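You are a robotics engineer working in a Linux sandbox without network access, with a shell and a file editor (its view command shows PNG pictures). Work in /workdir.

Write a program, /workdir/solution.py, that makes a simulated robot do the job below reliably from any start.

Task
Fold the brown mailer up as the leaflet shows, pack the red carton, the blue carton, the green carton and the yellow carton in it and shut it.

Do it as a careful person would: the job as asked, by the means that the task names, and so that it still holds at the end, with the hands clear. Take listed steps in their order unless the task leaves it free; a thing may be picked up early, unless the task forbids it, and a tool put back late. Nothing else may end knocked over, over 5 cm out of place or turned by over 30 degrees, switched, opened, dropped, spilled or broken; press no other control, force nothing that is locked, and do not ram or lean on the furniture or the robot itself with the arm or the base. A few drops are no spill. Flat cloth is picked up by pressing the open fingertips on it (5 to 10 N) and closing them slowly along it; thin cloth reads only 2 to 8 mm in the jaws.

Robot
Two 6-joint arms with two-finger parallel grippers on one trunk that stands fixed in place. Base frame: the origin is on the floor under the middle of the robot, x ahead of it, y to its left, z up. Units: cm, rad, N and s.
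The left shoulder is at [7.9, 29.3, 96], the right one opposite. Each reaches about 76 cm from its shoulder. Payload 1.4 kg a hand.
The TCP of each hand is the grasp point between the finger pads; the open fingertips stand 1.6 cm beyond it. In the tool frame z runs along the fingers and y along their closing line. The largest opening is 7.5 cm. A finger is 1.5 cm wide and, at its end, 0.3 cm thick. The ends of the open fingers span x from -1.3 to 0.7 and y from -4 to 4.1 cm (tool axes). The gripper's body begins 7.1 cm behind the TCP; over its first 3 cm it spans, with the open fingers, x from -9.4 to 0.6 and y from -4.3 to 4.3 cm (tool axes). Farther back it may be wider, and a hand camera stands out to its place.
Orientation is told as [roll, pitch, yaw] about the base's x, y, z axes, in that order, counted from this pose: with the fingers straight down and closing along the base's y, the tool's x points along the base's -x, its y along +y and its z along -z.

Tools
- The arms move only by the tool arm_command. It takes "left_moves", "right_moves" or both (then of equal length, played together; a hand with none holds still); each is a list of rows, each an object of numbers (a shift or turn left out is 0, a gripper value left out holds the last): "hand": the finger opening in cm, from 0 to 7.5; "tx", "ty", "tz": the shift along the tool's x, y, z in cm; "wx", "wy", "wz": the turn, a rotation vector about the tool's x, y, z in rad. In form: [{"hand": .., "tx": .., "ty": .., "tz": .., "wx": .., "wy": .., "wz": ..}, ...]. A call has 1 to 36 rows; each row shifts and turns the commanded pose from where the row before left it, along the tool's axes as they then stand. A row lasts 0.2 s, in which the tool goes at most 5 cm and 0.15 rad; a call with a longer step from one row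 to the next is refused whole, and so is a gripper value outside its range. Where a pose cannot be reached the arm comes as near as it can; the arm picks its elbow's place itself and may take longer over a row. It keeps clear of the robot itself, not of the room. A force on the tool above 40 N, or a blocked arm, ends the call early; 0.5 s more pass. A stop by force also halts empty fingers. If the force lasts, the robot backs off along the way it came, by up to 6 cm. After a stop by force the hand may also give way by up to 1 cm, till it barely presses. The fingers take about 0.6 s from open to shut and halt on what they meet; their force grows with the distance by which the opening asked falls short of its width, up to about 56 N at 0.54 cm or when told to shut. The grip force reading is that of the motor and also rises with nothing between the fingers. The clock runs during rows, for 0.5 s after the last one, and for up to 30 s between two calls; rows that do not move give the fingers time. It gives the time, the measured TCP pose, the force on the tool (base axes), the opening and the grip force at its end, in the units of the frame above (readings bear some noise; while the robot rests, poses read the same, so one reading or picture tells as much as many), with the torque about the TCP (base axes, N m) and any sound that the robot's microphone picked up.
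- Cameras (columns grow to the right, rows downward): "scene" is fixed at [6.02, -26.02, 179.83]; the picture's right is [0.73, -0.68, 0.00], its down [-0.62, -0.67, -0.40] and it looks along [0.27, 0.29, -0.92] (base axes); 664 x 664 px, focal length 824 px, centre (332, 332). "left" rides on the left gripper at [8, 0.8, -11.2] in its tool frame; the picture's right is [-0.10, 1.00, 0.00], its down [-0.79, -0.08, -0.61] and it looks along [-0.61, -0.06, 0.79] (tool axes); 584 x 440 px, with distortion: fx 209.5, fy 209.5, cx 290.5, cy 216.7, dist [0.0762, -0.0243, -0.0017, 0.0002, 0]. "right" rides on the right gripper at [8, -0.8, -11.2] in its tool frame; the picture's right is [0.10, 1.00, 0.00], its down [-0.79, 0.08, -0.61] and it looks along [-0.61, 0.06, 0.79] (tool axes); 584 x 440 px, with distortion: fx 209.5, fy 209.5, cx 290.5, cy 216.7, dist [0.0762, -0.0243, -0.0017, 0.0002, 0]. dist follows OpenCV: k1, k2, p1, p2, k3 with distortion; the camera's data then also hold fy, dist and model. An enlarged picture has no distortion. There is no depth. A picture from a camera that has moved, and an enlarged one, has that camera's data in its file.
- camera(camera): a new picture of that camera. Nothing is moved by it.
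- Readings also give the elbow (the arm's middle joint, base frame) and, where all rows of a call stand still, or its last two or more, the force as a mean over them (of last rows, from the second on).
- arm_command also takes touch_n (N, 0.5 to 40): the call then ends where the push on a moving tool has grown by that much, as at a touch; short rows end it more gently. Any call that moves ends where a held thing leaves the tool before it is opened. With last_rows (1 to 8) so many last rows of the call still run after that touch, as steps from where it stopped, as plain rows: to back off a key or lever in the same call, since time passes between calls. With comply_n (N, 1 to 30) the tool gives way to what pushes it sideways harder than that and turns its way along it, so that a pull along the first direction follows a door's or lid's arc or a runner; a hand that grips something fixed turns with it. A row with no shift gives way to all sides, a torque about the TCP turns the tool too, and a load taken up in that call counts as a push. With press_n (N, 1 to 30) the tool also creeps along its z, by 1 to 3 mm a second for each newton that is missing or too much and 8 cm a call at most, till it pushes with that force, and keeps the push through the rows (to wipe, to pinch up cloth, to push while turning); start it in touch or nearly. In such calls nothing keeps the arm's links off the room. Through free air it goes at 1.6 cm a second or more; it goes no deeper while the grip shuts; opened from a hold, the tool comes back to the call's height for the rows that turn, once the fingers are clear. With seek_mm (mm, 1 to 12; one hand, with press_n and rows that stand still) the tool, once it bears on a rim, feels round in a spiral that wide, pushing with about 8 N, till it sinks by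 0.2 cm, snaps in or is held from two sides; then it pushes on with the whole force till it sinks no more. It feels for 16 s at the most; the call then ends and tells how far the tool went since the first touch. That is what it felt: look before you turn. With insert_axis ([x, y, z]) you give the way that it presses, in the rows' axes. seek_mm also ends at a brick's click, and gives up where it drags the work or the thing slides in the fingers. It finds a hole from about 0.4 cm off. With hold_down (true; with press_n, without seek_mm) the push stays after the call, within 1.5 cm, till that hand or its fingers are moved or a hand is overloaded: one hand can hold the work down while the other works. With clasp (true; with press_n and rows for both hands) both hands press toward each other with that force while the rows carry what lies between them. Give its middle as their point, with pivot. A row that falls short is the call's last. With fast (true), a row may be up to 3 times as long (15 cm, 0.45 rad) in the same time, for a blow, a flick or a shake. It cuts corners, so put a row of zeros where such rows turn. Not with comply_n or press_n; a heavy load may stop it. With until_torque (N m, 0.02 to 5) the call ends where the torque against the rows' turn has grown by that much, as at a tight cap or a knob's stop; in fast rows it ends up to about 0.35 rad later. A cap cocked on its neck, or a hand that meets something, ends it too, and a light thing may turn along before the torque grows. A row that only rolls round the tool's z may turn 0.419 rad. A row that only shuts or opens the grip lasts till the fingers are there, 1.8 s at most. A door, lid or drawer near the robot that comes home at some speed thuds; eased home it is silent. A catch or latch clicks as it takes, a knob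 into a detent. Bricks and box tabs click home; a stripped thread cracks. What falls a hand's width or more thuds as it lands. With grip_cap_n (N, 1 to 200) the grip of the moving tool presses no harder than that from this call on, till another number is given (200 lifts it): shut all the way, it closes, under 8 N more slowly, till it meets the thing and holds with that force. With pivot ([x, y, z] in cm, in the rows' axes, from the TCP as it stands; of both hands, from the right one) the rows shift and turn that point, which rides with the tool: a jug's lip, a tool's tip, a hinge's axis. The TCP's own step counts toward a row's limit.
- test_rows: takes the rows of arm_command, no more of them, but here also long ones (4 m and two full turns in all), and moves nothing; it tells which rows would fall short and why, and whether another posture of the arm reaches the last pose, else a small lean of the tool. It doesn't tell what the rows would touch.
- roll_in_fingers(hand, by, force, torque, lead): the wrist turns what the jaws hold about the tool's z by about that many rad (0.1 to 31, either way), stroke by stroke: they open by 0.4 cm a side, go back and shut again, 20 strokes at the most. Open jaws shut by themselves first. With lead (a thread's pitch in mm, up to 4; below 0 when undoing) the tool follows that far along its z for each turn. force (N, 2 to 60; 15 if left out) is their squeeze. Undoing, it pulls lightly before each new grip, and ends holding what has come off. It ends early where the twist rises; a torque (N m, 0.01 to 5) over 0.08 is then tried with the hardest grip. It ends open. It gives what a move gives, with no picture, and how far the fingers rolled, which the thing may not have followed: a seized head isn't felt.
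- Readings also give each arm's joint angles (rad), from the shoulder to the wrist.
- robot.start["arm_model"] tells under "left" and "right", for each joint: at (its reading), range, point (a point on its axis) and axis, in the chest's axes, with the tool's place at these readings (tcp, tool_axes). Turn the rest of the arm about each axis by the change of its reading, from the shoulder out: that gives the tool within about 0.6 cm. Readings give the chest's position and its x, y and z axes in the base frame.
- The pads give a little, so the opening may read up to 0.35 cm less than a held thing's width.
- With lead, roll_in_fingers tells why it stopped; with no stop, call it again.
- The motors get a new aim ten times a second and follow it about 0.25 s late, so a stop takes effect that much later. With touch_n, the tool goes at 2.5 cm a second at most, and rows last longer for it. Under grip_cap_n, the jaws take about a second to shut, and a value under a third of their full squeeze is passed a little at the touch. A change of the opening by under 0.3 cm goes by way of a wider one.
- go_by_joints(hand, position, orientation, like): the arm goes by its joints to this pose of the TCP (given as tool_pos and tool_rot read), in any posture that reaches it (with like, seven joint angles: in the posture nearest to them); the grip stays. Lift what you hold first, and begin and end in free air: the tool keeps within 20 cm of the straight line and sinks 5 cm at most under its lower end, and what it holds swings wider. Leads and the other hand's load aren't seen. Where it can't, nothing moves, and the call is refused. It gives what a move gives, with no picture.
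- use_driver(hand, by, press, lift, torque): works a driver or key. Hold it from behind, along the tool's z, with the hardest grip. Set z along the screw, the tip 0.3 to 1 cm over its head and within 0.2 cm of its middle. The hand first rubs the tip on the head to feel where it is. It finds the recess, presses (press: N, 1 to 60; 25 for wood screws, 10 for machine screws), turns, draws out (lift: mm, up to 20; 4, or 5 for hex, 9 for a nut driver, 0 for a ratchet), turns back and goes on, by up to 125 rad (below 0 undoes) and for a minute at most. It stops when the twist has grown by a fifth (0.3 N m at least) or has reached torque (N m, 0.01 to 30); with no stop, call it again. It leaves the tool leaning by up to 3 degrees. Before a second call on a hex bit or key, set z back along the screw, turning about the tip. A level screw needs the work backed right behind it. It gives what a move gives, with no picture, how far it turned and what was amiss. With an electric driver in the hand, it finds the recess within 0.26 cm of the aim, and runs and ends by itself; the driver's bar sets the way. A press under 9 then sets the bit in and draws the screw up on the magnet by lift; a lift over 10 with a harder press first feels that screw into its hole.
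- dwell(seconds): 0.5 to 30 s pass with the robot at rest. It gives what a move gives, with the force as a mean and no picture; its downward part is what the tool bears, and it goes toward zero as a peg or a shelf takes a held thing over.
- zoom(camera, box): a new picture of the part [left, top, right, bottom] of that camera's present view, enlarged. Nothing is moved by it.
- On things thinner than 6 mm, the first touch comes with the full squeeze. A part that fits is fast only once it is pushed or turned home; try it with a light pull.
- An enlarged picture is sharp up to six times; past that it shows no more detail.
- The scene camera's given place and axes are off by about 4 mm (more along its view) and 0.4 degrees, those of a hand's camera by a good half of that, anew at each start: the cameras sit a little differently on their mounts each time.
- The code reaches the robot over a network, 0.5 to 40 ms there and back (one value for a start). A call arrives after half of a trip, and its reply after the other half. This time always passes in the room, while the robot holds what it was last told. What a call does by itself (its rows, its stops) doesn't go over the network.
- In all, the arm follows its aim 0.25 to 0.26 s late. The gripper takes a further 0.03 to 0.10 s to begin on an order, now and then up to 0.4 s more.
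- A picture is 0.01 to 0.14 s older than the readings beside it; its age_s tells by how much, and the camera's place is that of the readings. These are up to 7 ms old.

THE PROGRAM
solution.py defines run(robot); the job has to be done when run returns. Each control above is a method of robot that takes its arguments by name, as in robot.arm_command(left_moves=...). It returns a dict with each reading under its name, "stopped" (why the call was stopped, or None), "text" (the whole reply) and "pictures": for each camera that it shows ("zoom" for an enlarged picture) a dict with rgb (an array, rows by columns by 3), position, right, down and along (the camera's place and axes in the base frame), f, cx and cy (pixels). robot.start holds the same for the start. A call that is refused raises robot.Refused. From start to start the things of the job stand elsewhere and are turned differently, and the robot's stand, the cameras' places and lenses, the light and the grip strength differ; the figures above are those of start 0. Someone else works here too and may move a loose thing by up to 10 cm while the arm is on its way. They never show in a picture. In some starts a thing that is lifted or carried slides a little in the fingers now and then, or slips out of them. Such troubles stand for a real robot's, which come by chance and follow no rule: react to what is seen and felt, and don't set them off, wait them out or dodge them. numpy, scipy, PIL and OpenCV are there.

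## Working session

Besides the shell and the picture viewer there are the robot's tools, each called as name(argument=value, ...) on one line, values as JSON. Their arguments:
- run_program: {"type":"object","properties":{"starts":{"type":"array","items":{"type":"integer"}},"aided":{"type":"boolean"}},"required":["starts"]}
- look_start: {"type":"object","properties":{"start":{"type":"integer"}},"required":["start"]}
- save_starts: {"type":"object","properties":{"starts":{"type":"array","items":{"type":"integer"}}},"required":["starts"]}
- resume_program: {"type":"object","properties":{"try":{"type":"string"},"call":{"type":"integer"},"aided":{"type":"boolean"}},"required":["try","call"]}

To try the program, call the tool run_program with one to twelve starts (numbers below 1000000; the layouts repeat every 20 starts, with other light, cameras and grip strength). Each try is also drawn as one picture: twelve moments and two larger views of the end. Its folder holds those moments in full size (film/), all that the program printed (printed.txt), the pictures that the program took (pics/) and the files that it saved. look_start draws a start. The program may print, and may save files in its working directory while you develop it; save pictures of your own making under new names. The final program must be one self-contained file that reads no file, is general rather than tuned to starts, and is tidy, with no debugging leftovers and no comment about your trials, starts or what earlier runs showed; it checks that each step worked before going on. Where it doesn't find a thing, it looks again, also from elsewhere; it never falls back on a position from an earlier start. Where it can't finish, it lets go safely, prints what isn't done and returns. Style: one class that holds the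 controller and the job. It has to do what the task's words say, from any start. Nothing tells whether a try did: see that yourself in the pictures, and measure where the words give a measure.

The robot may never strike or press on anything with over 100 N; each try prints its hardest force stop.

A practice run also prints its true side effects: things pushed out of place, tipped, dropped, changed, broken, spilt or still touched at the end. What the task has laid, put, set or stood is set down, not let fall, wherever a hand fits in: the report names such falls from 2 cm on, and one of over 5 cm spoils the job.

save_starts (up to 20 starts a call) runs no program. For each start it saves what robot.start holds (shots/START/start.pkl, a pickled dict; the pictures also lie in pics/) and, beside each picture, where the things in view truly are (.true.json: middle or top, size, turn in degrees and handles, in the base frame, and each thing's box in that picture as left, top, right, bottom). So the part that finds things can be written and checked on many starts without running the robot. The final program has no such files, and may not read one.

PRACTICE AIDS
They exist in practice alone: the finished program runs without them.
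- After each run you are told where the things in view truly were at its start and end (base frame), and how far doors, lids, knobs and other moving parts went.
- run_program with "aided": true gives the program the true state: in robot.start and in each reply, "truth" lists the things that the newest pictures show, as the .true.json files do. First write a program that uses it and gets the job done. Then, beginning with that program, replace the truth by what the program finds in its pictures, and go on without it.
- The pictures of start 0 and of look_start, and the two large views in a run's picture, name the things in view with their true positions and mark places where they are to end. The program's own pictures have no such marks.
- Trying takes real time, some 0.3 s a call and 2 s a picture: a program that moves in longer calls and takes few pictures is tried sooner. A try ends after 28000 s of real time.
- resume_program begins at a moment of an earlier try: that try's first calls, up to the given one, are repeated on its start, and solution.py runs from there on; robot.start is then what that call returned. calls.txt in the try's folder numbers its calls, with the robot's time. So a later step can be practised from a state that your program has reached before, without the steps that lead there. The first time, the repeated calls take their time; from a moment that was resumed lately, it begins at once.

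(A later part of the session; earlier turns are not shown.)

```bash
cd /workdir; cat src/e_pack.py src/f_lid.py src/g_job.py
```

```text
    # ------------------------------------------------------------------ cartons

    def obstacles(self, but):
        """Blocks that a hand must keep out of: robot, leaflet, mailer and all cartons but one."""
        far = self.table[1, 0]
        blocks = [Block(vec(0, 0, 0), vec(36, 200, 13)), Block(vec(far + 11.5, 0, 0), vec(20, 200, 7)),
                  Block(vec(far + 14.5, 0, 0), vec(20, 200, 30))]
        blocks += [carton for colour, carton in self.cartons.items() if colour != but]
        if self.fold['back'] > 45:
            lid = self.box + (HALF_U - 0.4) * vec(cos(self.box[2]), sin(self.box[2]), 0)
            blocks += [Block(self.box, vec(11.5, 19, 6.3)), Block(lid, vec(2.5, 25.5, 15)), Block(lid, vec(3.5, 16, 21))]
        return blocks

    def room(self, s, way, colour):
        """How far a hand at a waypoint is from everything but one carton."""
        p, R, grip, _ = self.to_base(s, way)
        points = p + hand_points(grip) @ R.T
        return min(gap(points, block) for block in self.obstacles(colour))

    def route(self, s, start, goal, colour):
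        """Waypoints that take a hand to a goal, round the side of the mailer if need be."""
        def room(ways):
            return min(self.room(s, between(a, b, part), colour)
                       for a, b in zip([start] + ways, ways) for part in (0.2, 0.4, 0.6, 0.8, 1))
        routes = [[goal]] + [[way._replace(p=vec(way.p[0], max(way.p[1], v), way.p[2])) for way in (start, goal)] + [goal]
                             for v in (17, 20, 23, 26)]
        return max(routes, key=lambda ways: min(room(ways), 0.8))

    def grasps(self, s, colour, carton, packing):
        """The grasps by which a hand can take a carton, best first.  Only some will do for packing."""
        middle = self.to_box(s, frame(carton.pose)[0]).p + max(carton.size[2] - 1.15, 0.8) * Z
        yaw = s * (carton.pose[2] - self.box[2])
        if packing:
            choices = product((0,), (20, 12, 28, 35), (0, 180))
        else:
            choices = product((0, 12, -12, 24, -24), (15, 30, 40, 46), (0, 180, 90, 270))
        for skew, lean, side in choices:
            across = carton.size[0 if side % 180 else 1]
            if across > 6 and abs(skew) > 15:
                continue
            R = turn(z=yaw + side + skew) @ stance(ahead=lean)
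            for grip in (min(across + 2.6, 7.5), across + 1.2):
                way = Way(middle, R, grip)
                if self.room(s, way, colour) > 0.3 and self.strain(s, way) < (2 if packing else 5):
                    yield way
                    break

    def pick(self, s, colour, grasp):
        """Grasps a carton and lifts it a little."""
        above = grasp._replace(p=grasp.p + 5 * Z)
        self.approach(s, *self.route(s, self.aim(s)._replace(grip=7.5), above, colour))
        seen = self.cartons[colour]
        self.find_carton(colour, s)
        moved = self.cartons[colour].pose - seen.pose
        if np.linalg.norm(moved[:2]) > 1 or abs(sin(moved[2])) > 0.12:
            raise InterruptedError(f'the {colour} carton is not where it was')
        grasp = grasp._replace(p=self.to_box(s, frame(self.cartons[colour].pose)[0]).p + grasp.p[2] * Z)
        self.go(s, grasp, step=1.2)
        self.go(s, Way(grip=0), wait=0.8, grip_cap_n=25)
        if self.width(s) < 1.5:
            raise InterruptedError(f'the fingers missed the {colour} carton')
        self.arm[s].holds = colour
        lifted = Way(grasp.p + 3 * Z, grasp.R, self.width(s))
        self.go(s, Way(lifted.p), step=1.2, carrying=True)
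        return lifted

    def bring(self, s, colour, start, goal, *onward):
        """Carries a carton low over the table to a goal, and on through further waypoints."""
        ways = [Way(way.p, way.R) for way in (*self.route(s, start, goal._replace(grip=start.grip), colour), *onward)]
        self.go(s, *ways, step=2.5, carrying=True)

    def put_down(self, s, way):
        """Sets the held carton down and opens the fingers a little."""
        self.go(s, Way(way.p, way.R), step=0.7, carrying=True)
        self.go(s, Way(grip=min(self.width(s) + 0.85, 7.5)), wait=0.4, grip_cap_n=200)
        self.arm[s].holds = None

    def shift_carton(self, colour, spots):
        """Moves a carton to the first of some spots where it can be picked up well for packing."""
        carton = self.cartons[colour]
        for s in self.hands_for(colour):
            grasp = next(self.grasps(s, colour, carton, False), None)
            for spot, spin in product(spots if grasp else (), (0, -30, 30, -60, 60, -90, 90)):
                there = Block(vec(*spot, carton.pose[2] + s * spin), carton.size)
                place = Way(self.to_box(s, frame(there.pose)[0]).p + (grasp.p[2] + 0.1) * Z,
                            turn(z=spin) @ grasp.R, grasp.grip)
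                if (min(gap(block_points(there), block) for block in self.obstacles(colour)) > 1
                        and self.room(s, place, colour) > 0.3 and self.strain(s, place) < 3
                        and any(self.grasps(s, colour, there, True))):
                    self.bring(s, colour, self.pick(s, colour, grasp), place._replace(p=place.p + 3 * Z))
                    self.arm[s].way_out = [Way(place.p + 7 * Z)]
                    self.put_down(s, place)
                    self.cartons[colour] = there
                    return True
        return False

    def hands_for(self, colour):
        """Both hands, the one on a carton's side of the mailer first."""
        return SIDES if self.to_box(LEFT, frame(self.cartons[colour].pose)[0]).p[1] > 0 else SIDES[::-1]

    def in_the_way(self, block, work):
        """Whether the blank would meet a block on its way to a work place, or the hands there."""
        points = block_points(block)
        poses = [self.box + part * (work - self.box) for part in (0.4, 0.7, 1)]
        blocks = [Block(pose, size) for pose in poses for size in (vec(10.6, 41.2, 3), vec(19, 26.5, 3))]
        return min(gap(points, other) for other in blocks + [Block(work, vec(7, 45, 3))]) < 0.5

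    def choose_work_place(self):
        """Picks where to fold: well on the table, square to the robot and, if possible, clear of the cartons."""
        nearest = max(35.0, self.box[0] - 4.5)
        places = [vec(x, y, 0) for x in (nearest, nearest + 1.5)
                  for y in np.linspace(self.table[0, 1] + 17.5, self.table[1, 1] - 17.5, 15)]
        self.work = min(places, key=lambda place: place[0] + 0.05 * place[1] ** 2 + 0.1 * abs(place[1] - self.box[1])
                        + 4 * sum(self.in_the_way(carton, place) for carton in self.cartons.values()))

    def clear_away(self, colour):
        """Moves a carton out of the work place, to the nearest free spot."""
        carton, (origin, axes) = self.cartons[colour], frame(self.box)
        blank = [(origin + panel.outline @ axes.T)[:, :2].astype('f4') for panel in PANELS.values()]
        spots = [vec(x, y) for x, y in product(*[np.arange(low + 2.5, high - 2.4, 1.0) for low, high in self.table.T])
                 if max(cv2.pointPolygonTest(outline, (x, y), True) for outline in blank) < -4
                 and not self.in_the_way(Block(vec(x, y, 0), vec(6, 6, 2)), self.work)]
        return self.shift_carton(colour, sorted(spots, key=lambda spot: np.linalg.norm(spot - carton.pose[:2]))[:60])

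    def is_packed(self, colour):
        """Whether a carton lies in the box, clear of where wings and tuck come down."""
        u, v, z = np.array([self.to_box(LEFT, p).p for p in block_points(self.cartons[colour])]).T
        return u.min() > -4.45 and u.max() < 5.5 and np.abs(v).max() < 7.45 and z.max() < 4

    def pack(self, colour):
        """Puts a carton in the next free quarter of the box, or first where it is easier to take."""
        carton = self.cartons[colour]
        for s in self.hands_for(colour):
            grasp = next(self.grasps(s, colour, carton, True), None)
            if grasp:
                break
        else:
            s = self.hands_for(colour)[0]
            spots = [self.to_base(s, Way(vec(u, v, 0))).p[:2] for v in (16, 18) for u in (0, -3, 3, 12)]
            if not self.shift_carton(colour, spots):
                raise RuntimeError(f'the {colour} carton cannot be reached')
            return
        others = [self.to_box(s, frame(other.pose)[0]).p[:2] for name, other in self.cartons.items() if name != colour]
        u, v, ahead = max(((1.8, 3.5, 13), (-2.1, 3.5, -8), (1.8, -3.5, 13), (-2.1, -3.5, -8)),
                          key=lambda slot: min([2.5] + [np.linalg.norm(other - slot[:2]) for other in others]))
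        lean = np.degrees(np.arccos(-grasp.R[2, 2]))
        level, R, low = stance(-90, 0, lean), stance(-90, ahead, lean), grasp.p[2]
        beside, over = Way(vec(-1.5, 15.5, low + 7.3), level), Way(vec(min(u, -0.3), v, low + 7.3), R)
        self.bring(s, colour, self.pick(s, colour, grasp), Way(vec(-1.5, 16.5, low + 3), level), beside, over)
        self.arm[s].way_out = [Way(vec(u, v, low) + 4 * turn(y=-ahead) @ Z), over, beside]
        self.settle(s, Way(vec(u - 0.03 * ahead, v, low + 2.9)), step=1.2, carrying=True)
        self.put_down(s, Way(vec(u, v, low + CARD + 0.35), R))
        self.cartons[colour] = Block(vec(*self.to_base(s, Way(vec(u, v, 0))).p[:2], self.box[2] + 90), carton.size)

    # ------------------------------------------------------------------ the lid

    def lid_frame(self, angle):
        """The lid's hinge, the way along the lid from it, and the lid's inward normal."""
        slope = self.fold['back'] + angle
        return arc(BACK_HINGE, U, Z, WALL, self.fold['back']), arc(0, U, Z, 1, slope), arc(0, Z, -U, 1, slope)

    def curl(self, s, hinge, out, inside, R, radius, force, start, angle):
        """Folds a flap of the lid: one fingertip goes round with it, the other stays behind the lid."""
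        def touch(a, push=0.0):
            tip = arc(0, out, inside, radius, a) - arc(0, inside, -out, CARD / 2 + 0.35 * max(cos(a), 0), a)
            grip = max(tip @ inside + np.interp(a, [90, 130], [0.7, 0.2]), 0)
            along = cos(a) * np.interp(a, [110, 140], [1, 0.3]) * inside - sin(a) * out
            return Way(hinge + tip - grip / 2 * inside, R, grip, push * along)
        self.go(s, Way(hinge + radius * out - 2.5 * inside, R, 0), step=2.5)
        self.go(s, *[touch(a, force * (a >= start)) for a in np.linspace(0, angle, 7)], step=0.8, wait=4)
        self.go(s, *[touch(a) for a in np.linspace(angle, 45, 5)[1:]], step=1.5)
        self.arm[s].way_out.insert(0, Way(touch(45).p + 4 * out, R))

    def fold_tuck(self, s, angle):
        self.hold_lid(-s)
        self.go(-s, Way(force=-8 * Z))
        self.look()
        hinge, along, inside = self.lid_frame(self.fold['lid'])
        hinge = hinge + LID * along + 2 * V
        R = stance(-90, 90 - self.fold['back'] - self.fold['lid'], 25)
        self.approach(s, Way(vec(5, 18, 21), R, 0), Way(hinge + 7 * along - 2.5 * inside + 4 * V, R))
        self.curl(s, hinge, along, inside, R, 3.6, 4.2, self.fold['tuck'], angle)
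        self.fold['tuck'] = 56

    def fold_wing(self, s, angle):
        if self.arm[-s].holds != 'lid':
            self.hold_front(-s)
        hinge, along, inside = self.lid_frame(self.fold['lid'])
        hinge = hinge + 4 * along + WING_V * V
        R = stance(-90, 90 - self.fold['back'] - self.fold['lid'], 72)
        self.approach(s, Way(hinge + 9 * V - 2.5 * inside + Z, R, 0))
        self.curl(s, hinge, V, inside, R, 3.1, 2.5, self.fold['wing', s], angle)
        self.fold['wing', s] = 82

    def shut_lid(self, s, bend):
        """Brings the lid down between two fingertips, one of which bends the tuck in behind the front wall."""
        pointing = stance(-90, inward=25)[:, 2]

        def on_lid(angle, radius, gap=0.0):
            hinge, along, inside = self.lid_frame(angle)
            return hinge + radius * along - (CARD / 2 + gap) * inside

        def on_tuck(angle, tuck):
            hinge, along, inside = self.lid_frame(angle)
            return arc(hinge + LID * along, along, inside, 3.3, tuck) - arc(0, inside, -along, CARD / 2, tuck)

        def both(angle, tuck, radius, gap=0.0):
            return pads(on_tuck(angle, tuck), on_lid(angle, radius, gap), pointing)

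        def lid_only(angle, radius, grip, slope):
            p = on_lid(angle, radius)
            return pads(arc(p, -U, -Z, grip, slope), p, pointing)
        self.free_hands()
        lid, tuck = self.fold['lid'], self.fold['tuck']
        radii = ([0, 30, 50], [7.6, 5.2, 4.6])
        start = both(lid, tuck - 10, np.interp(lid, *radii), 1.2)
        self.approach(s, Way(vec(3, 16, 22), start.R, start.grip), Way(start.p + 5 * Z, start.R))
        self.go(s, start, step=1.5)
        self.go(s, *[both(lid, a, np.interp(lid, *radii), 0.4) for a in np.linspace(tuck, 100, 3)], step=0.7)
        self.go(s, *[both(a, np.interp(a, [20, 50], [100, bend]), np.interp(a, *radii))
                     for a in np.linspace(lid + 3, 70, 8)], step=0.7)
        self.go(s, lid_only(74, 5, 6.3, 8), lid_only(82, 6, 6.3, 3), lid_only(90, 6.5, 3, 0), step=0.7)
        self.go(s, Way(force=-5 * Z), wait=7)
        self.arm[s].way_out = [Way(vec(-3, 0, 8)), Way(vec(-3, 2, 16)), Way(vec(0, 16, 18))]
        self.fold.update({'lid': 90, 'tuck': 90, ('wing', LEFT): 90, ('wing', RIGHT): 90})

    # ------------------------------------------------------------------ the job

    def recover(self):
        """After trouble: lets go, lifts both hands clear and looks how things are."""
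        for s in sorted(SIDES, key=lambda s: self.arm[s].holds is not None):
            self.withdraw(s)

    def until(self, what, done, action, s, *hinges, tries=4):
        """Repeats an action of one hand until a look at some hinges shows that it has worked."""
        for attempt in range(tries):
            if done():
                return
            try:
                action(attempt)
                self.withdraw(s)
            except InterruptedError as trouble:
                print(f'{what}: {trouble}')
                self.recover()
            self.look(*hinges)
        if not done():
            raise RuntimeError(f'{what} did not work')

    def set_crease(self, s, hinge, action, angle, least, wanted, most):
        """Bends a hinge to an angle, and farther each time, until it comes to rest at `least` or more."""
        def bend(attempt):
            nonlocal angle
            if attempt and self.fold[hinge] > least - 25:
                angle = min(angle + (wanted - self.fold[hinge]) / 0.62, most)
            action(angle)
        name = hinge if isinstance(hinge, str) else f'{NAME[hinge[1]]} {hinge[0]}'
        self.until(f'folding the {name}', lambda: self.fold[hinge] >= least, bend, s, hinge)

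    def prepare(self):
        self.survey()
        self.choose_work_place()
        for s in SIDES:
            self.withdraw(s)
        for colour in COLOURS:
            if self.in_the_way(self.cartons[colour], self.work):
                self.clear_away(colour)
                self.free_hands()

    def lead_hand(self):
        """The hand that gets at its back ear more easily."""
        def cost(s):
            pry = Way(vec(7.3, 15.5, 0.3), stance(inward=15), 4)
            return self.strain(s, pry) + self.to_base(s, pry).p[0] / 5 - 5 * min(self.room(s, pry, None), 1)
        return min(SIDES, key=cost)

    def raise_back(self):
        s = self.lead_hand()
        self.until('lifting the back wall', lambda: self.fold['back'] > 24,
                   lambda attempt: self.lift_back(s, attempt), s, 'back', ('back ear', s), tries=10)
        self.set_crease(s, 'back', lambda angle: self.fold_back(s, angle), 148, 84.5, 88, 160)

    def raise_front(self):
        s = LEFT if self.arm[LEFT].holds else RIGHT
        self.until('lifting the front wall', lambda: self.fold['front'] > 30, lambda _: self.lift_front(s), s, 'front')
        self.set_crease(s, 'front', lambda angle: self.fold_front(s, angle), 148, 84.5, 88, 160)

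    def fold_ears(self):
        for s, wall in product(SIDES, END):
            self.set_crease(s, (wall + ' ear', s), lambda angle: self.fold_ear(s, wall, angle), 138, 58, 75, 160)

    def fold_sides(self):
        for s in SIDES[::-1]:
            self.until(f'locking the {NAME[s]} wall', lambda: s in self.latched, lambda _: self.fold_side(s),
                       s, ('outer', s), ('top', s), ('inner', s), tries=6)

    def pack_cartons(self):
        self.free_hands()
        for _ in range(14):
            self.find_cartons()
            waiting = [colour for colour in COLOURS if not self.is_packed(colour)]
            if not waiting:
                return
            colour = min(waiting, key=lambda colour: self.cartons[colour].pose[0])
            try:
                self.pack(colour)
                self.free_hands()
            except InterruptedError as trouble:
                print(f'packing the {colour} carton: {trouble}')
                self.recover()
                self.look()
        raise RuntimeError('the cartons could not all be packed')

    def fold_flaps(self):
        self.set_crease(LEFT, 'tuck', lambda angle: self.fold_tuck(LEFT, angle), 108, 50, 58, 125)
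        for s in SIDES:
            self.set_crease(s, ('wing', s), lambda angle: self.fold_wing(s, angle), 146, 77, 83, 168)

    def shut(self):
        s = LEFT if self.box[1] > 0 else RIGHT
        self.until('shutting the lid', lambda: self.fold['lid'] > 85, lambda attempt: self.shut_lid(s, 116 + 4 * attempt),
                   s, 'lid', 'tuck')

    def steps(self):
        return [('find the mailer and the cartons', self.prepare), ('raise the back wall', self.raise_back),
                ('raise the front wall', self.raise_front), ('fold the ears in', self.fold_ears),
                ('lock the side walls', self.fold_sides), ('pack the cartons', self.pack_cartons),
                ('fold the wings and the tuck', self.fold_flaps), ('shut the lid', self.shut)]

    def run(self):
        steps = self.steps()
        try:
            while steps:
                steps[0][1]()
                steps.pop(0)
            print('The mailer is folded, packed and shut.')
        except (RuntimeError, InterruptedError, self.robot.Refused) as trouble:
            print(f'Stopped: {trouble}. Not done: {", ".join(name for name, _ in steps)}.')
            self.recover()


def run(robot):
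    MailerJob(robot).run()
```

```bash
cd /workdir; cat src/z_dev.py src/build.py; cat dev/sim2.py; cat dev/v.sh; cat dev/ed.py; wc -l dev/*.py
```

```text
# ======================================================================== DEV
import pickle, sys, base64, traceback, os
np.set_printoptions(suppress=True, linewidth=250, precision=2)
TN = {'front wall': 'front', 'back wall': 'back', 'lid': 'lid', 'tuck flap': 'tuck'}
SH = {'front': 'F', 'back': 'B', 'lid': 'Lid', 'tuck': 'T'}
for s_ in SIDES:
    for a_, b_, c_ in (('front ear', 'front ear', 'fe'), ('back ear', 'back ear', 'be'), ('outer wall', 'outer', 'o'), ('wall top', 'top', 't'), ('inner wall', 'inner', 'i'), ('lid wing', 'wing', 'w')):
        TN[NAME[s_] + ' ' + a_] = (b_, s_); SH[b_, s_] = NAME[s_][0].upper() + c_
fm = lambda v, d=1: ','.join('%.*f' % (d, x + 0) for x in v)
class Tap:
    def __init__(t, r, job): t.r = r; t.job = job; t.start = r.start; t.Refused = r.Refused; t.n = 0
    def __getattr__(t, k):
        def f(**kw):
            t.n += 1; out = getattr(t.r, k)(**kw); t.job.absorb(out); t.job.keep(k, kw, out); return out
        return f
class Dev(MailerJob):
    def __init__(s, robot):
        s.log = open('log.txt', 'w'); s.T = dict(fold=dict.fromkeys(HINGES, 0.), cartons={}); s.shown = dict(s.T['fold']); s.recs = []; s.stand_in = hasattr(robot, 'snap')
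        tap = Tap(robot, s)
        if STATE:
            d = pickle.loads(base64.b64decode(STATE)); tap.n = d.pop('n'); s.__dict__.update(thaw(d)); s.robot = tap
        else: MailerJob.__init__(s, tap)
        s.absorb(robot.start)
    def say(s, *a): print(*a, file=s.log, flush=True)
    def absorb(s, out):
        s.fresh = set()
        for t in out.get('truth', []):
            if t['name'] == 'brown mailer': s.T['box'] = vec(*t['centre'][:2], (t['yaw'] + 180) % 180 - 90); s.T['z'] = t['centre'][2] - 74; s.T['tilt'] = t['tilt']; s.fresh.add('box')
            elif 'now' in t: s.T['fold'][TN[t['name'][13:]]] = t['now']; s.fresh.add(TN[t['name'][13:]])
            elif t['name'].endswith('carton'): s.T['cartons'][t['name'][:-7]] = t
    def keep(s, k, kw, out):
        if k in ('zoom', 'camera') and out.get('pictures') and SAVE:
            pic = dict(list(out['pictures'].values())[0]); pic['rgb'] = cv2.imencode('.png', pic['rgb'])[1]
            os.makedirs('rec', exist_ok=True); pickle.dump(dict(n=s.robot.n, k=k, kw=kw, pic=pic, truth=out.get('truth'), T=s.T, state=s.state()), open('rec/%04d.pkl' % s.robot.n, 'wb'))
    def tr(s, full=False):
        if 'box' not in s.T: return ''
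        o = 'box %s/%.0f' % (fm(s.T['box']), s.T['tilt'])
        for k, a in s.T['fold'].items():
            if abs(a - s.shown[k]) > 2 or (full and abs(a) > 1.5): o += ' %s=%.0f' % (SH[k], a); s.shown[k] = a
        return o
    def caller(s):
        f = sys._getframe(2)
        while f.f_code.co_name in ('go', 'move', 'settle'): f = f.f_back
        return f.f_code.co_name
    def move(s, ways, **kw):
        try: MailerJob.move(s, ways, **kw)
        finally:
            h = list(ways)[0]; L = s.reading; a = s.aim(h).p; F = s.to_box(h, frame(s.box)[0] + L[NAME[h] + '_contact_force']).p; st = s.solve(h, *s.arm[h].aim[:2], s.arm[h].q)[1]
            s.say('%d %.0f %s %s @%s e%s F%s w%.2f' % (s.robot.n, L['t'], s.caller(), NAME[h][0], fm(a), fm(s.tip(h) - a), fm(F, 0), s.width(h)), 'STRAIN%d' % st if st > 4 else '', s.tr())
            if s.stand_in and s.caller() in SNAP: s.robot.r.snap(s.caller())
    def play(s, rows, options):
        out = MailerJob.play(s, rows, options); x = [l for l in s.reading['text'].split('\n') if 'heard' in l or 'HIT' in l]
        if out[0] or x: s.say('  !!', (out[0] or '')[:110], *x)
        return out
    def state(s):
        return freeze({k: v for k, v in s.__dict__.items() if k not in ('log', 'recs', 'robot', 'stand_in')} | dict(n=s.robot.n, reading={k: v for k, v in s.reading.items() if k != 'pictures'}))
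    def mark(s, name):
        pickle.dump(s.state(), open('state_%s.pkl' % name, 'wb')); s.say('== MARK', name, 'call', s.robot.n, 't', s.reading['t'], s.tr(True))
        if s.stand_in: s.robot.r.dump(name)
    def until(s, what, *a, **k):
        s.say('--', what); MailerJob.until(s, what, *a, **k)
    def true_cartons(s):
        return {c: Block(vec(*t['centre'][:2], t['yaw']), CARTON) for c, t in s.T['cartons'].items()}
    def survey(s):
        if not s.stand_in: return MailerJob.survey(s)
        s.box = s.T['box']; s.cartons = s.true_cartons(); o, A = frame(s.box)
        P = np.vstack([o + p.outline @ A.T for p in PANELS.values()] + [block_points(c) for c in s.cartons.values()])[:, :2]; s.table = np.array([P.min(0), P.max(0)])
    def look(s, *hinges):
        if s.stand_in: s.robot.zoom()
        elif TRUTH: s.views()
        else: MailerJob.look(s, *hinges)
        if TRUTH or s.stand_in: s.box = s.T['box'] + NOISE * np.random.randn(3) * [.1, .1, .5]; s.fold.update(s.T['fold']); s.say('  look', s.tr(), *['[%s=%.0f]' % (SH[h], s.fold[h]) for h in hinges])
        else: s.say('  look', fm(s.box), *['[%s=%.0f]' % (SH[h], s.fold[h]) for h in hinges], *(['| err', fm(s.box - s.T['box'])] + ['%s%+.0f' % (SH[h], s.fold[h] - a) for h, a in s.T['fold'].items() if abs(s.fold[h] - a) > 3] if 'box' in s.T else []))
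    def find_cartons(s, *a):
        if s.stand_in or TRUTH: s.look(); s.cartons = s.true_cartons()
        else: MailerJob.find_cartons(s, *a)
        s.say('  cartons', *['%s %s/%.0f' % (c, fm(s.to_box(1, frame(b.pose)[0]).p[:2]), (b.pose[2] - s.box[2]) % 180) for c, b in s.cartons.items()])
    def find_carton(s, colour, h):
        if s.stand_in: s.cartons = s.true_cartons()
        elif TRUTH: s.view(h, frame(s.cartons[colour].pose)[0] + Z, 8); s.cartons = s.true_cartons()
        else: MailerJob.find_carton(s, colour, h)
def freeze(x):
    if isinstance(x, SimpleNamespace): return ('__ns', freeze(vars(x)))
    if hasattr(x, '_fields'): return ('__nt', type(x).__name__, [freeze(v) for v in x])
    if isinstance(x, dict): return {k: freeze(v) for k, v in x.items()}
    return [freeze(v) for v in x] if isinstance(x, list) else x
def thaw(x):
    if isinstance(x, tuple) and len(x) and isinstance(x[0], str):
        if x[0] == '__ns': return SimpleNamespace(**thaw(x[1]))
        if x[0] == '__nt': return globals()[x[1]](*thaw(x[2]))
    if isinstance(x, dict): return {k: thaw(v) for k, v in x.items()}
    return [thaw(v) for v in x] if isinstance(x, list) else x
STATE = None; TRUTH = True; SAVE = True; NOISE = 0; SNAP = (); FIRST = 0; LAST = 8; EXTRA = None
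def run(robot):
    j = Dev(robot); globals()['print'] = lambda *a, **k: __import__('builtins').print(*a, **(k or dict(file=j.log, flush=True)))
    try:
        for k, (name, step) in list(enumerate(j.steps()))[FIRST:LAST]:
            step(); j.mark(k + 1)
        if EXTRA: EXTRA(j)
    except Exception:
        j.say('FAILED', ''.join(traceback.format_exc().splitlines(True)[-1 if sys.exc_info()[0] is RuntimeError else -8:]))
    j.say('END', j.tr(True))
"""build.py [final | key=value ...]  (state=path embeds a saved state; x=file appends a file)"""
import sys,base64
def build(args):
    src=''.join(open('/workdir/src/'+f+'.py').read() for f in 'a_head a_model a_see b_ctrl c_see d_fold e_pack f_lid g_job'.split())
    if 'final' in args: return src
    src+=open('/workdir/src/z_dev.py').read()
    for a in args:
        k,v=a.split('=',1)
        src+='STATE=%r\n'%base64.b64encode(open(v,'rb').read()).decode() if k=='state' else open(v).read() if k=='x' else a+'\n'
    return src
if __name__=='__main__': s=build(sys.argv[1:]); compile(s,'s','exec'); open('/workdir/solution.py','w').write(s)
"""stand-in v2: python3 sim2.py START FIRST LAST [key=value..]"""
import os,sys; os.environ['OMP_NUM_THREADS']='1'; sys.path[:0]=['/workdir/dev','/workdir/src']
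import model
from model import *
from lay import things
rect=lambda a,b,c,d:[(a,c),(b,c),(b,d),(a,d)]
for k,p in enumerate(PAN):
    if p[0]=='base': PAN[k]=(*p[:4],[rect(-5.15,-1.08,-8.83,8.83),rect(1.08,5.15,-8.83,8.83),rect(-1.08,1.08,-7.94,7.94),rect(-1.08,1.08,8.41,8.83),rect(-1.08,1.08,-8.83,-8.41)])
    if p[0][1:]=='i': p[4].append(np.array([(-1,20.3),(1,20.3),(.8,20.58),(-.8,20.58)])*[1,1 if p[0][0]=='L' else -1])
LONG=dict(F='front wall',B='back wall',Lid='lid',T='tuck flap',**{s[0].upper()+b:s+' '+a for s in('left','right') for a,b in (('front ear','fe'),('back ear','be'),('outer wall','o'),('wall top','t'),('inner wall','i'),('lid wing','w'))})
HL=dict(F=17,B=17,Lid=15.4,T=14.5,**{s+k:v for s in 'LR' for k,v in dict(fe=5,be=5,o=10.3,t=9.7,i=9.7,w=9).items()})
COL=dict(red='.8 .1 .1',green='.1 .6 .2',blue='.1 .2 .8',yellow='.9 .8 .1')
class Sim:
    class Refused(Exception): pass
    def __init__(s,start):
        s.n=start; S=pickle.load(open(f'/workdir/shots/{start}/start.pkl','rb')); T=things(start%20); b=T['brown mailer']; x=''
        for c in COL:
            t=T[c+' carton']; x+=f'<body name="{c}" pos="{m_(t["centre"])}" euler="0 0 {np.radians(t["yaw"])}"><freejoint/><geom name="c_{c}" type="box" size=".031 .016 .01" mass=".025" contype="4" conaffinity="15" priority="1" friction=".4" rgba="{COL[c]} 1"/></body>'
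        s.m,s.d,s.ch=build(S['arm_model'],b['centre'][:2],np.radians(b['yaw']+90),x,mu=.6); m,d=s.m,s.d
        s.names=[m.geom(i).name for i in range(m.ngeom)]; m.geom_priority[[n[:2] in('l_','r_') for n in s.names]]=4
        s.q={h:s.ch[h].q0.copy() for h in s.ch}; s.cmd={h:s.ch[h].fk(s.q[h]) for h in s.ch}; s.g={h:7.5 for h in s.ch}; s.gc=dict(s.g); d.qpos[[6,7,14,15]]=.0375
        s.hn=list(HL); J=[m.joint(n) for n in s.hn]; s.hq=[j.qposadr[0] for j in J]; s.hv=[j.dofadr[0] for j in J]; s.hj=[j.id for j in J]; s.M=np.array(list(HL.values()))*.01
        s.top=np.full(len(J),.23); s.set=np.zeros(len(J)); s.lock=np.full(len(J),np.nan); m.dof_damping[s.hv]=.02*s.M; s.frames=[]; s.bad={}; s.snd=''; s.hinge(0)
        s.advance(s.q,.2); s.start=dict(S,**s.read()); s.start['pictures']=S['pictures']
    def hinge(s,dt):
        q=s.d.qpos[s.hq]; top=s.top=np.maximum(s.top,abs(q)); e=.23+.42*(top-.23); e2=np.maximum(.23,.38*top+.065); sg=np.sign(s.set+1e-9)
        s.set=np.clip(s.set,q-np.where(sg>0,e,np.minimum(e,.5)),q+np.where(sg>0,np.minimum(e,.5),e)); s.set+=(np.clip(s.set,q-e2,q+e2)-s.set)*dt/2.5
        k=s.M*(.85+.35*np.exp(-(top-.23)/.6))/e; L=np.isfinite(s.lock)
        s.m.qpos_spring[s.hq]=np.where(L,s.lock,s.set); s.m.jnt_stiffness[s.hj]=np.where(L,3,k); s.m.dof_frictionloss[s.hv]=.05*s.M
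        for S in 'LR':
            i=[s.hn.index(S+n) for n in 'oti']; o,t,ii=np.degrees(q[i])
            if not L[i[0]] and t>=79.5 and abs(t+ii-180)<4 and abs(o-90)<5: s.lock[i]=q[i]; s.snd='heard: click\n'
    def advance(s,q,T):
        n=max(1,int(round(T/.01))); d=s.d
        for k in range(1,n+1):
            for h,o in (('left',0),('right',7)):
                d.ctrl[o:o+6]=s.q[h]+(q[h]-s.q[h])*k/n; s.gc[h]+=np.clip(s.g[h]-s.gc[h],-.125,.125); d.ctrl[o+6]=(s.gc[h]-(.25 if s.gc[h]==0 else 0))/200
            mujoco.mj_step(s.m,d,10); s.hinge(.01)
            if k%10==0:
                for a,b in d.contact.geom:
                    a,b=sorted((s.names[a],s.names[b]))
                    if (a[:2]=='l_' and b[:2]=='r_') or a=='beam' or any(x[:2] in('l_','r_') and x[2:4] not in('f1','f-') for x in (a,b)): s.bad[a+':'+b]=1
        s.q=dict(q)
    def read(s):
        d=s.d; r=dict(t=round(d.time,1),stopped=None,text=s.snd,pictures={}); s.snd=''
        for h,o in (('left',0),('right',8)):
            q=d.qpos[o:o+6].copy(); p,R,P,A=s.ch[h].fk(q,True); J=np.r_[np.cross(A,p-P).T/100,A.T]; W=np.linalg.solve(J.T,(q-s.q[h])*KP)
            r.update({h+'_tool_pos':p.round(2).tolist(),h+'_tool_rot':Rot.from_matrix(R@R0).as_euler('xyz').round(3).tolist(),h+'_joint angles':np.insert(q,2,0).tolist(),h+'_gripper_width':round((d.qpos[o+6]+d.qpos[o+7])*100,2),h+'_contact_force':W[:3].round(1).tolist()})
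        def th(n,b,off):
            b=d.body(b); M=b.xmat.reshape(3,3); return dict(name=n,centre=b.xpos*100,yaw=np.degrees(np.arctan2(-M[0,1],M[1,1]))+off,tilt=np.degrees(np.arccos(min(1,M[2,2]))))
        r['truth']=[th('brown mailer','base',-90)]+[th(c+' carton',c,0) for c in COL]+[dict(name='brown mailer '+LONG[n],now=np.degrees(d.qpos[i])) for n,i in zip(s.hn,s.hq)]
        if s.bad: r['text']+='HIT '+' '.join(list(s.bad)[:4]); s.bad={}
        return r
    def arm_command(s,left_moves=(),right_moves=(),grip_cap_n=None):
        M={h:m for h,m in dict(left=left_moves,right=right_moves).items() if m}; stop=None
        for h in M:
            if grip_cap_n: s.m.actuator_forcerange[6 if h=='left' else 13]=np.array([-2,2])*min(56,grip_cap_n)
        for k in range(max(map(len,M.values()))):
            q=dict(s.q)
            for h in M:
                r=M[h][k]; p,R=s.cmd[h]; t=[r.get(a,0) for a in('tx','ty','tz')]; w=[r.get(a,0) for a in('wx','wy','wz')]; assert np.linalg.norm(t)<=5 and np.linalg.norm(w)<=.15
                s.cmd[h]=(p+R@t,R@rv(w)); q[h],mg=s.ch[h].ik(*s.cmd[h],s.q[h]); s.g[h]=r.get('hand',s.g[h])
            s.advance(q,.2)
        s.advance(s.q,.5); return s.read()
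    KEYS='q cmd g gc top set lock'.split()
    def dump(s,n): pickle.dump((s.d.qpos.copy(),s.d.time,[getattr(s,k) for k in s.KEYS]),open(f'sim_{n}.pkl','wb'))
    def load(s,n):
        s.d.qpos[:],s.d.time,v=pickle.load(open(f'sim_{n}.pkl','rb')); s.__dict__.update(zip(s.KEYS,v)); s.hinge(0); s.advance(s.q,.2); s.start.update(s.read(),pictures=s.start['pictures'])
    def dwell(s,seconds): s.advance(s.q,seconds); return s.read()
    def snap(s,tag=''):
        c=s.d.body('base').xpos*100+[0,0,5]; im=np.vstack([render(s.m,s.d,c+e,c,220,.3) for e in s.eyes]); cv2.putText(im,'%.0f %s'%(s.d.time,tag),(3,12),0,.45,(0,255,255)); s.frames.append(im)
    eyes=([-50,8,38],[-8,-60,18])
    def zoom(s,**k): return s.read()
    def film(s,out='/workdir/dev/s.png',cols=6):
        F=s.frames[:12]; F=F+[F[0]*0]*(-len(F)%min(cols,len(F))); cv2.imwrite(out,np.vstack([np.hstack(F[i:i+cols]) for i in range(0,len(F),cols)]))
if __name__=='__main__':
    from build import build as mk
    n,a,b=map(int,sys.argv[1:4]); os.makedirs(f'/tmp/s{n}',exist_ok=True); os.chdir(f'/tmp/s{n}'); r=Sim(n); args=[f'FIRST={a}',f'LAST={b}']+sys.argv[4:]
    if a: r.load(a); args.append(f'state=state_{a}.pkl')
    src=mk(args); open('sol.py','w').write(src); G={'__name__':'sol'}; exec(compile(src,'sol.py','exec'),G); G['run'](r)
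    if r.frames: r.film()
# v.sh LOG : brief view
grep -v " withdraw [lr] \| approach [lr] \|^  look box[^[]*$" $1 | cut -c1-${2:-170}
def ed(f,*pairs):
    f='/workdir/src/'+f+'.py'; s=open(f).read()
    for a,b in zip(pairs[::2],pairs[1::2]):
        assert a in s,('missing',a); s=s.replace(a,b)
    open(f,'w').write(s)
def fn(f,name,new):
    "replace a whole function/method"
    import re
    f='/workdir/src/'+f+'.py'; s=open(f).read(); m=re.search(r'^( *)def '+name+r'\(',s,re.M); ind=len(m.group(1))
    e=re.search(r'\n\n+(?= {0,%d}\S|\Z)'%ind,s[m.start():]); end=m.start()+e.start() if e else len(s)
    open(f,'w').write(s[:m.start()]+new.strip('\n')+s[end:] if new else s[:m.start()]+s[m.start()+e.end():])
   131 dev/a1.py
   148 dev/a2.py
    89 dev/a3.py
   133 dev/a4.py
    15 dev/a5.py
    15 dev/a6.py
    71 dev/a7.py
    11 dev/arm0.py
     4 dev/cal14.py
    11 dev/dry.py
    11 dev/ed.py
    49 dev/exp0.py
    66 dev/exp1.py
    33 dev/geo0.py
     6 dev/hinge.py
    33 dev/kin.py
    11 dev/lay.py
    40 dev/lib0.py
    65 dev/model.py
    14 dev/mont.py
    24 dev/old_side.py
    33 dev/plan.py
    52 dev/sim.py
    81 dev/sim2.py
    31 dev/st1.py
    14 dev/st2.py
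    21 dev/st3.py
    19 dev/st4.py
    38 dev/st5.py
    28 dev/st6.py
   151 dev/st7.py
    55 dev/vis0.py
  1503 total
```

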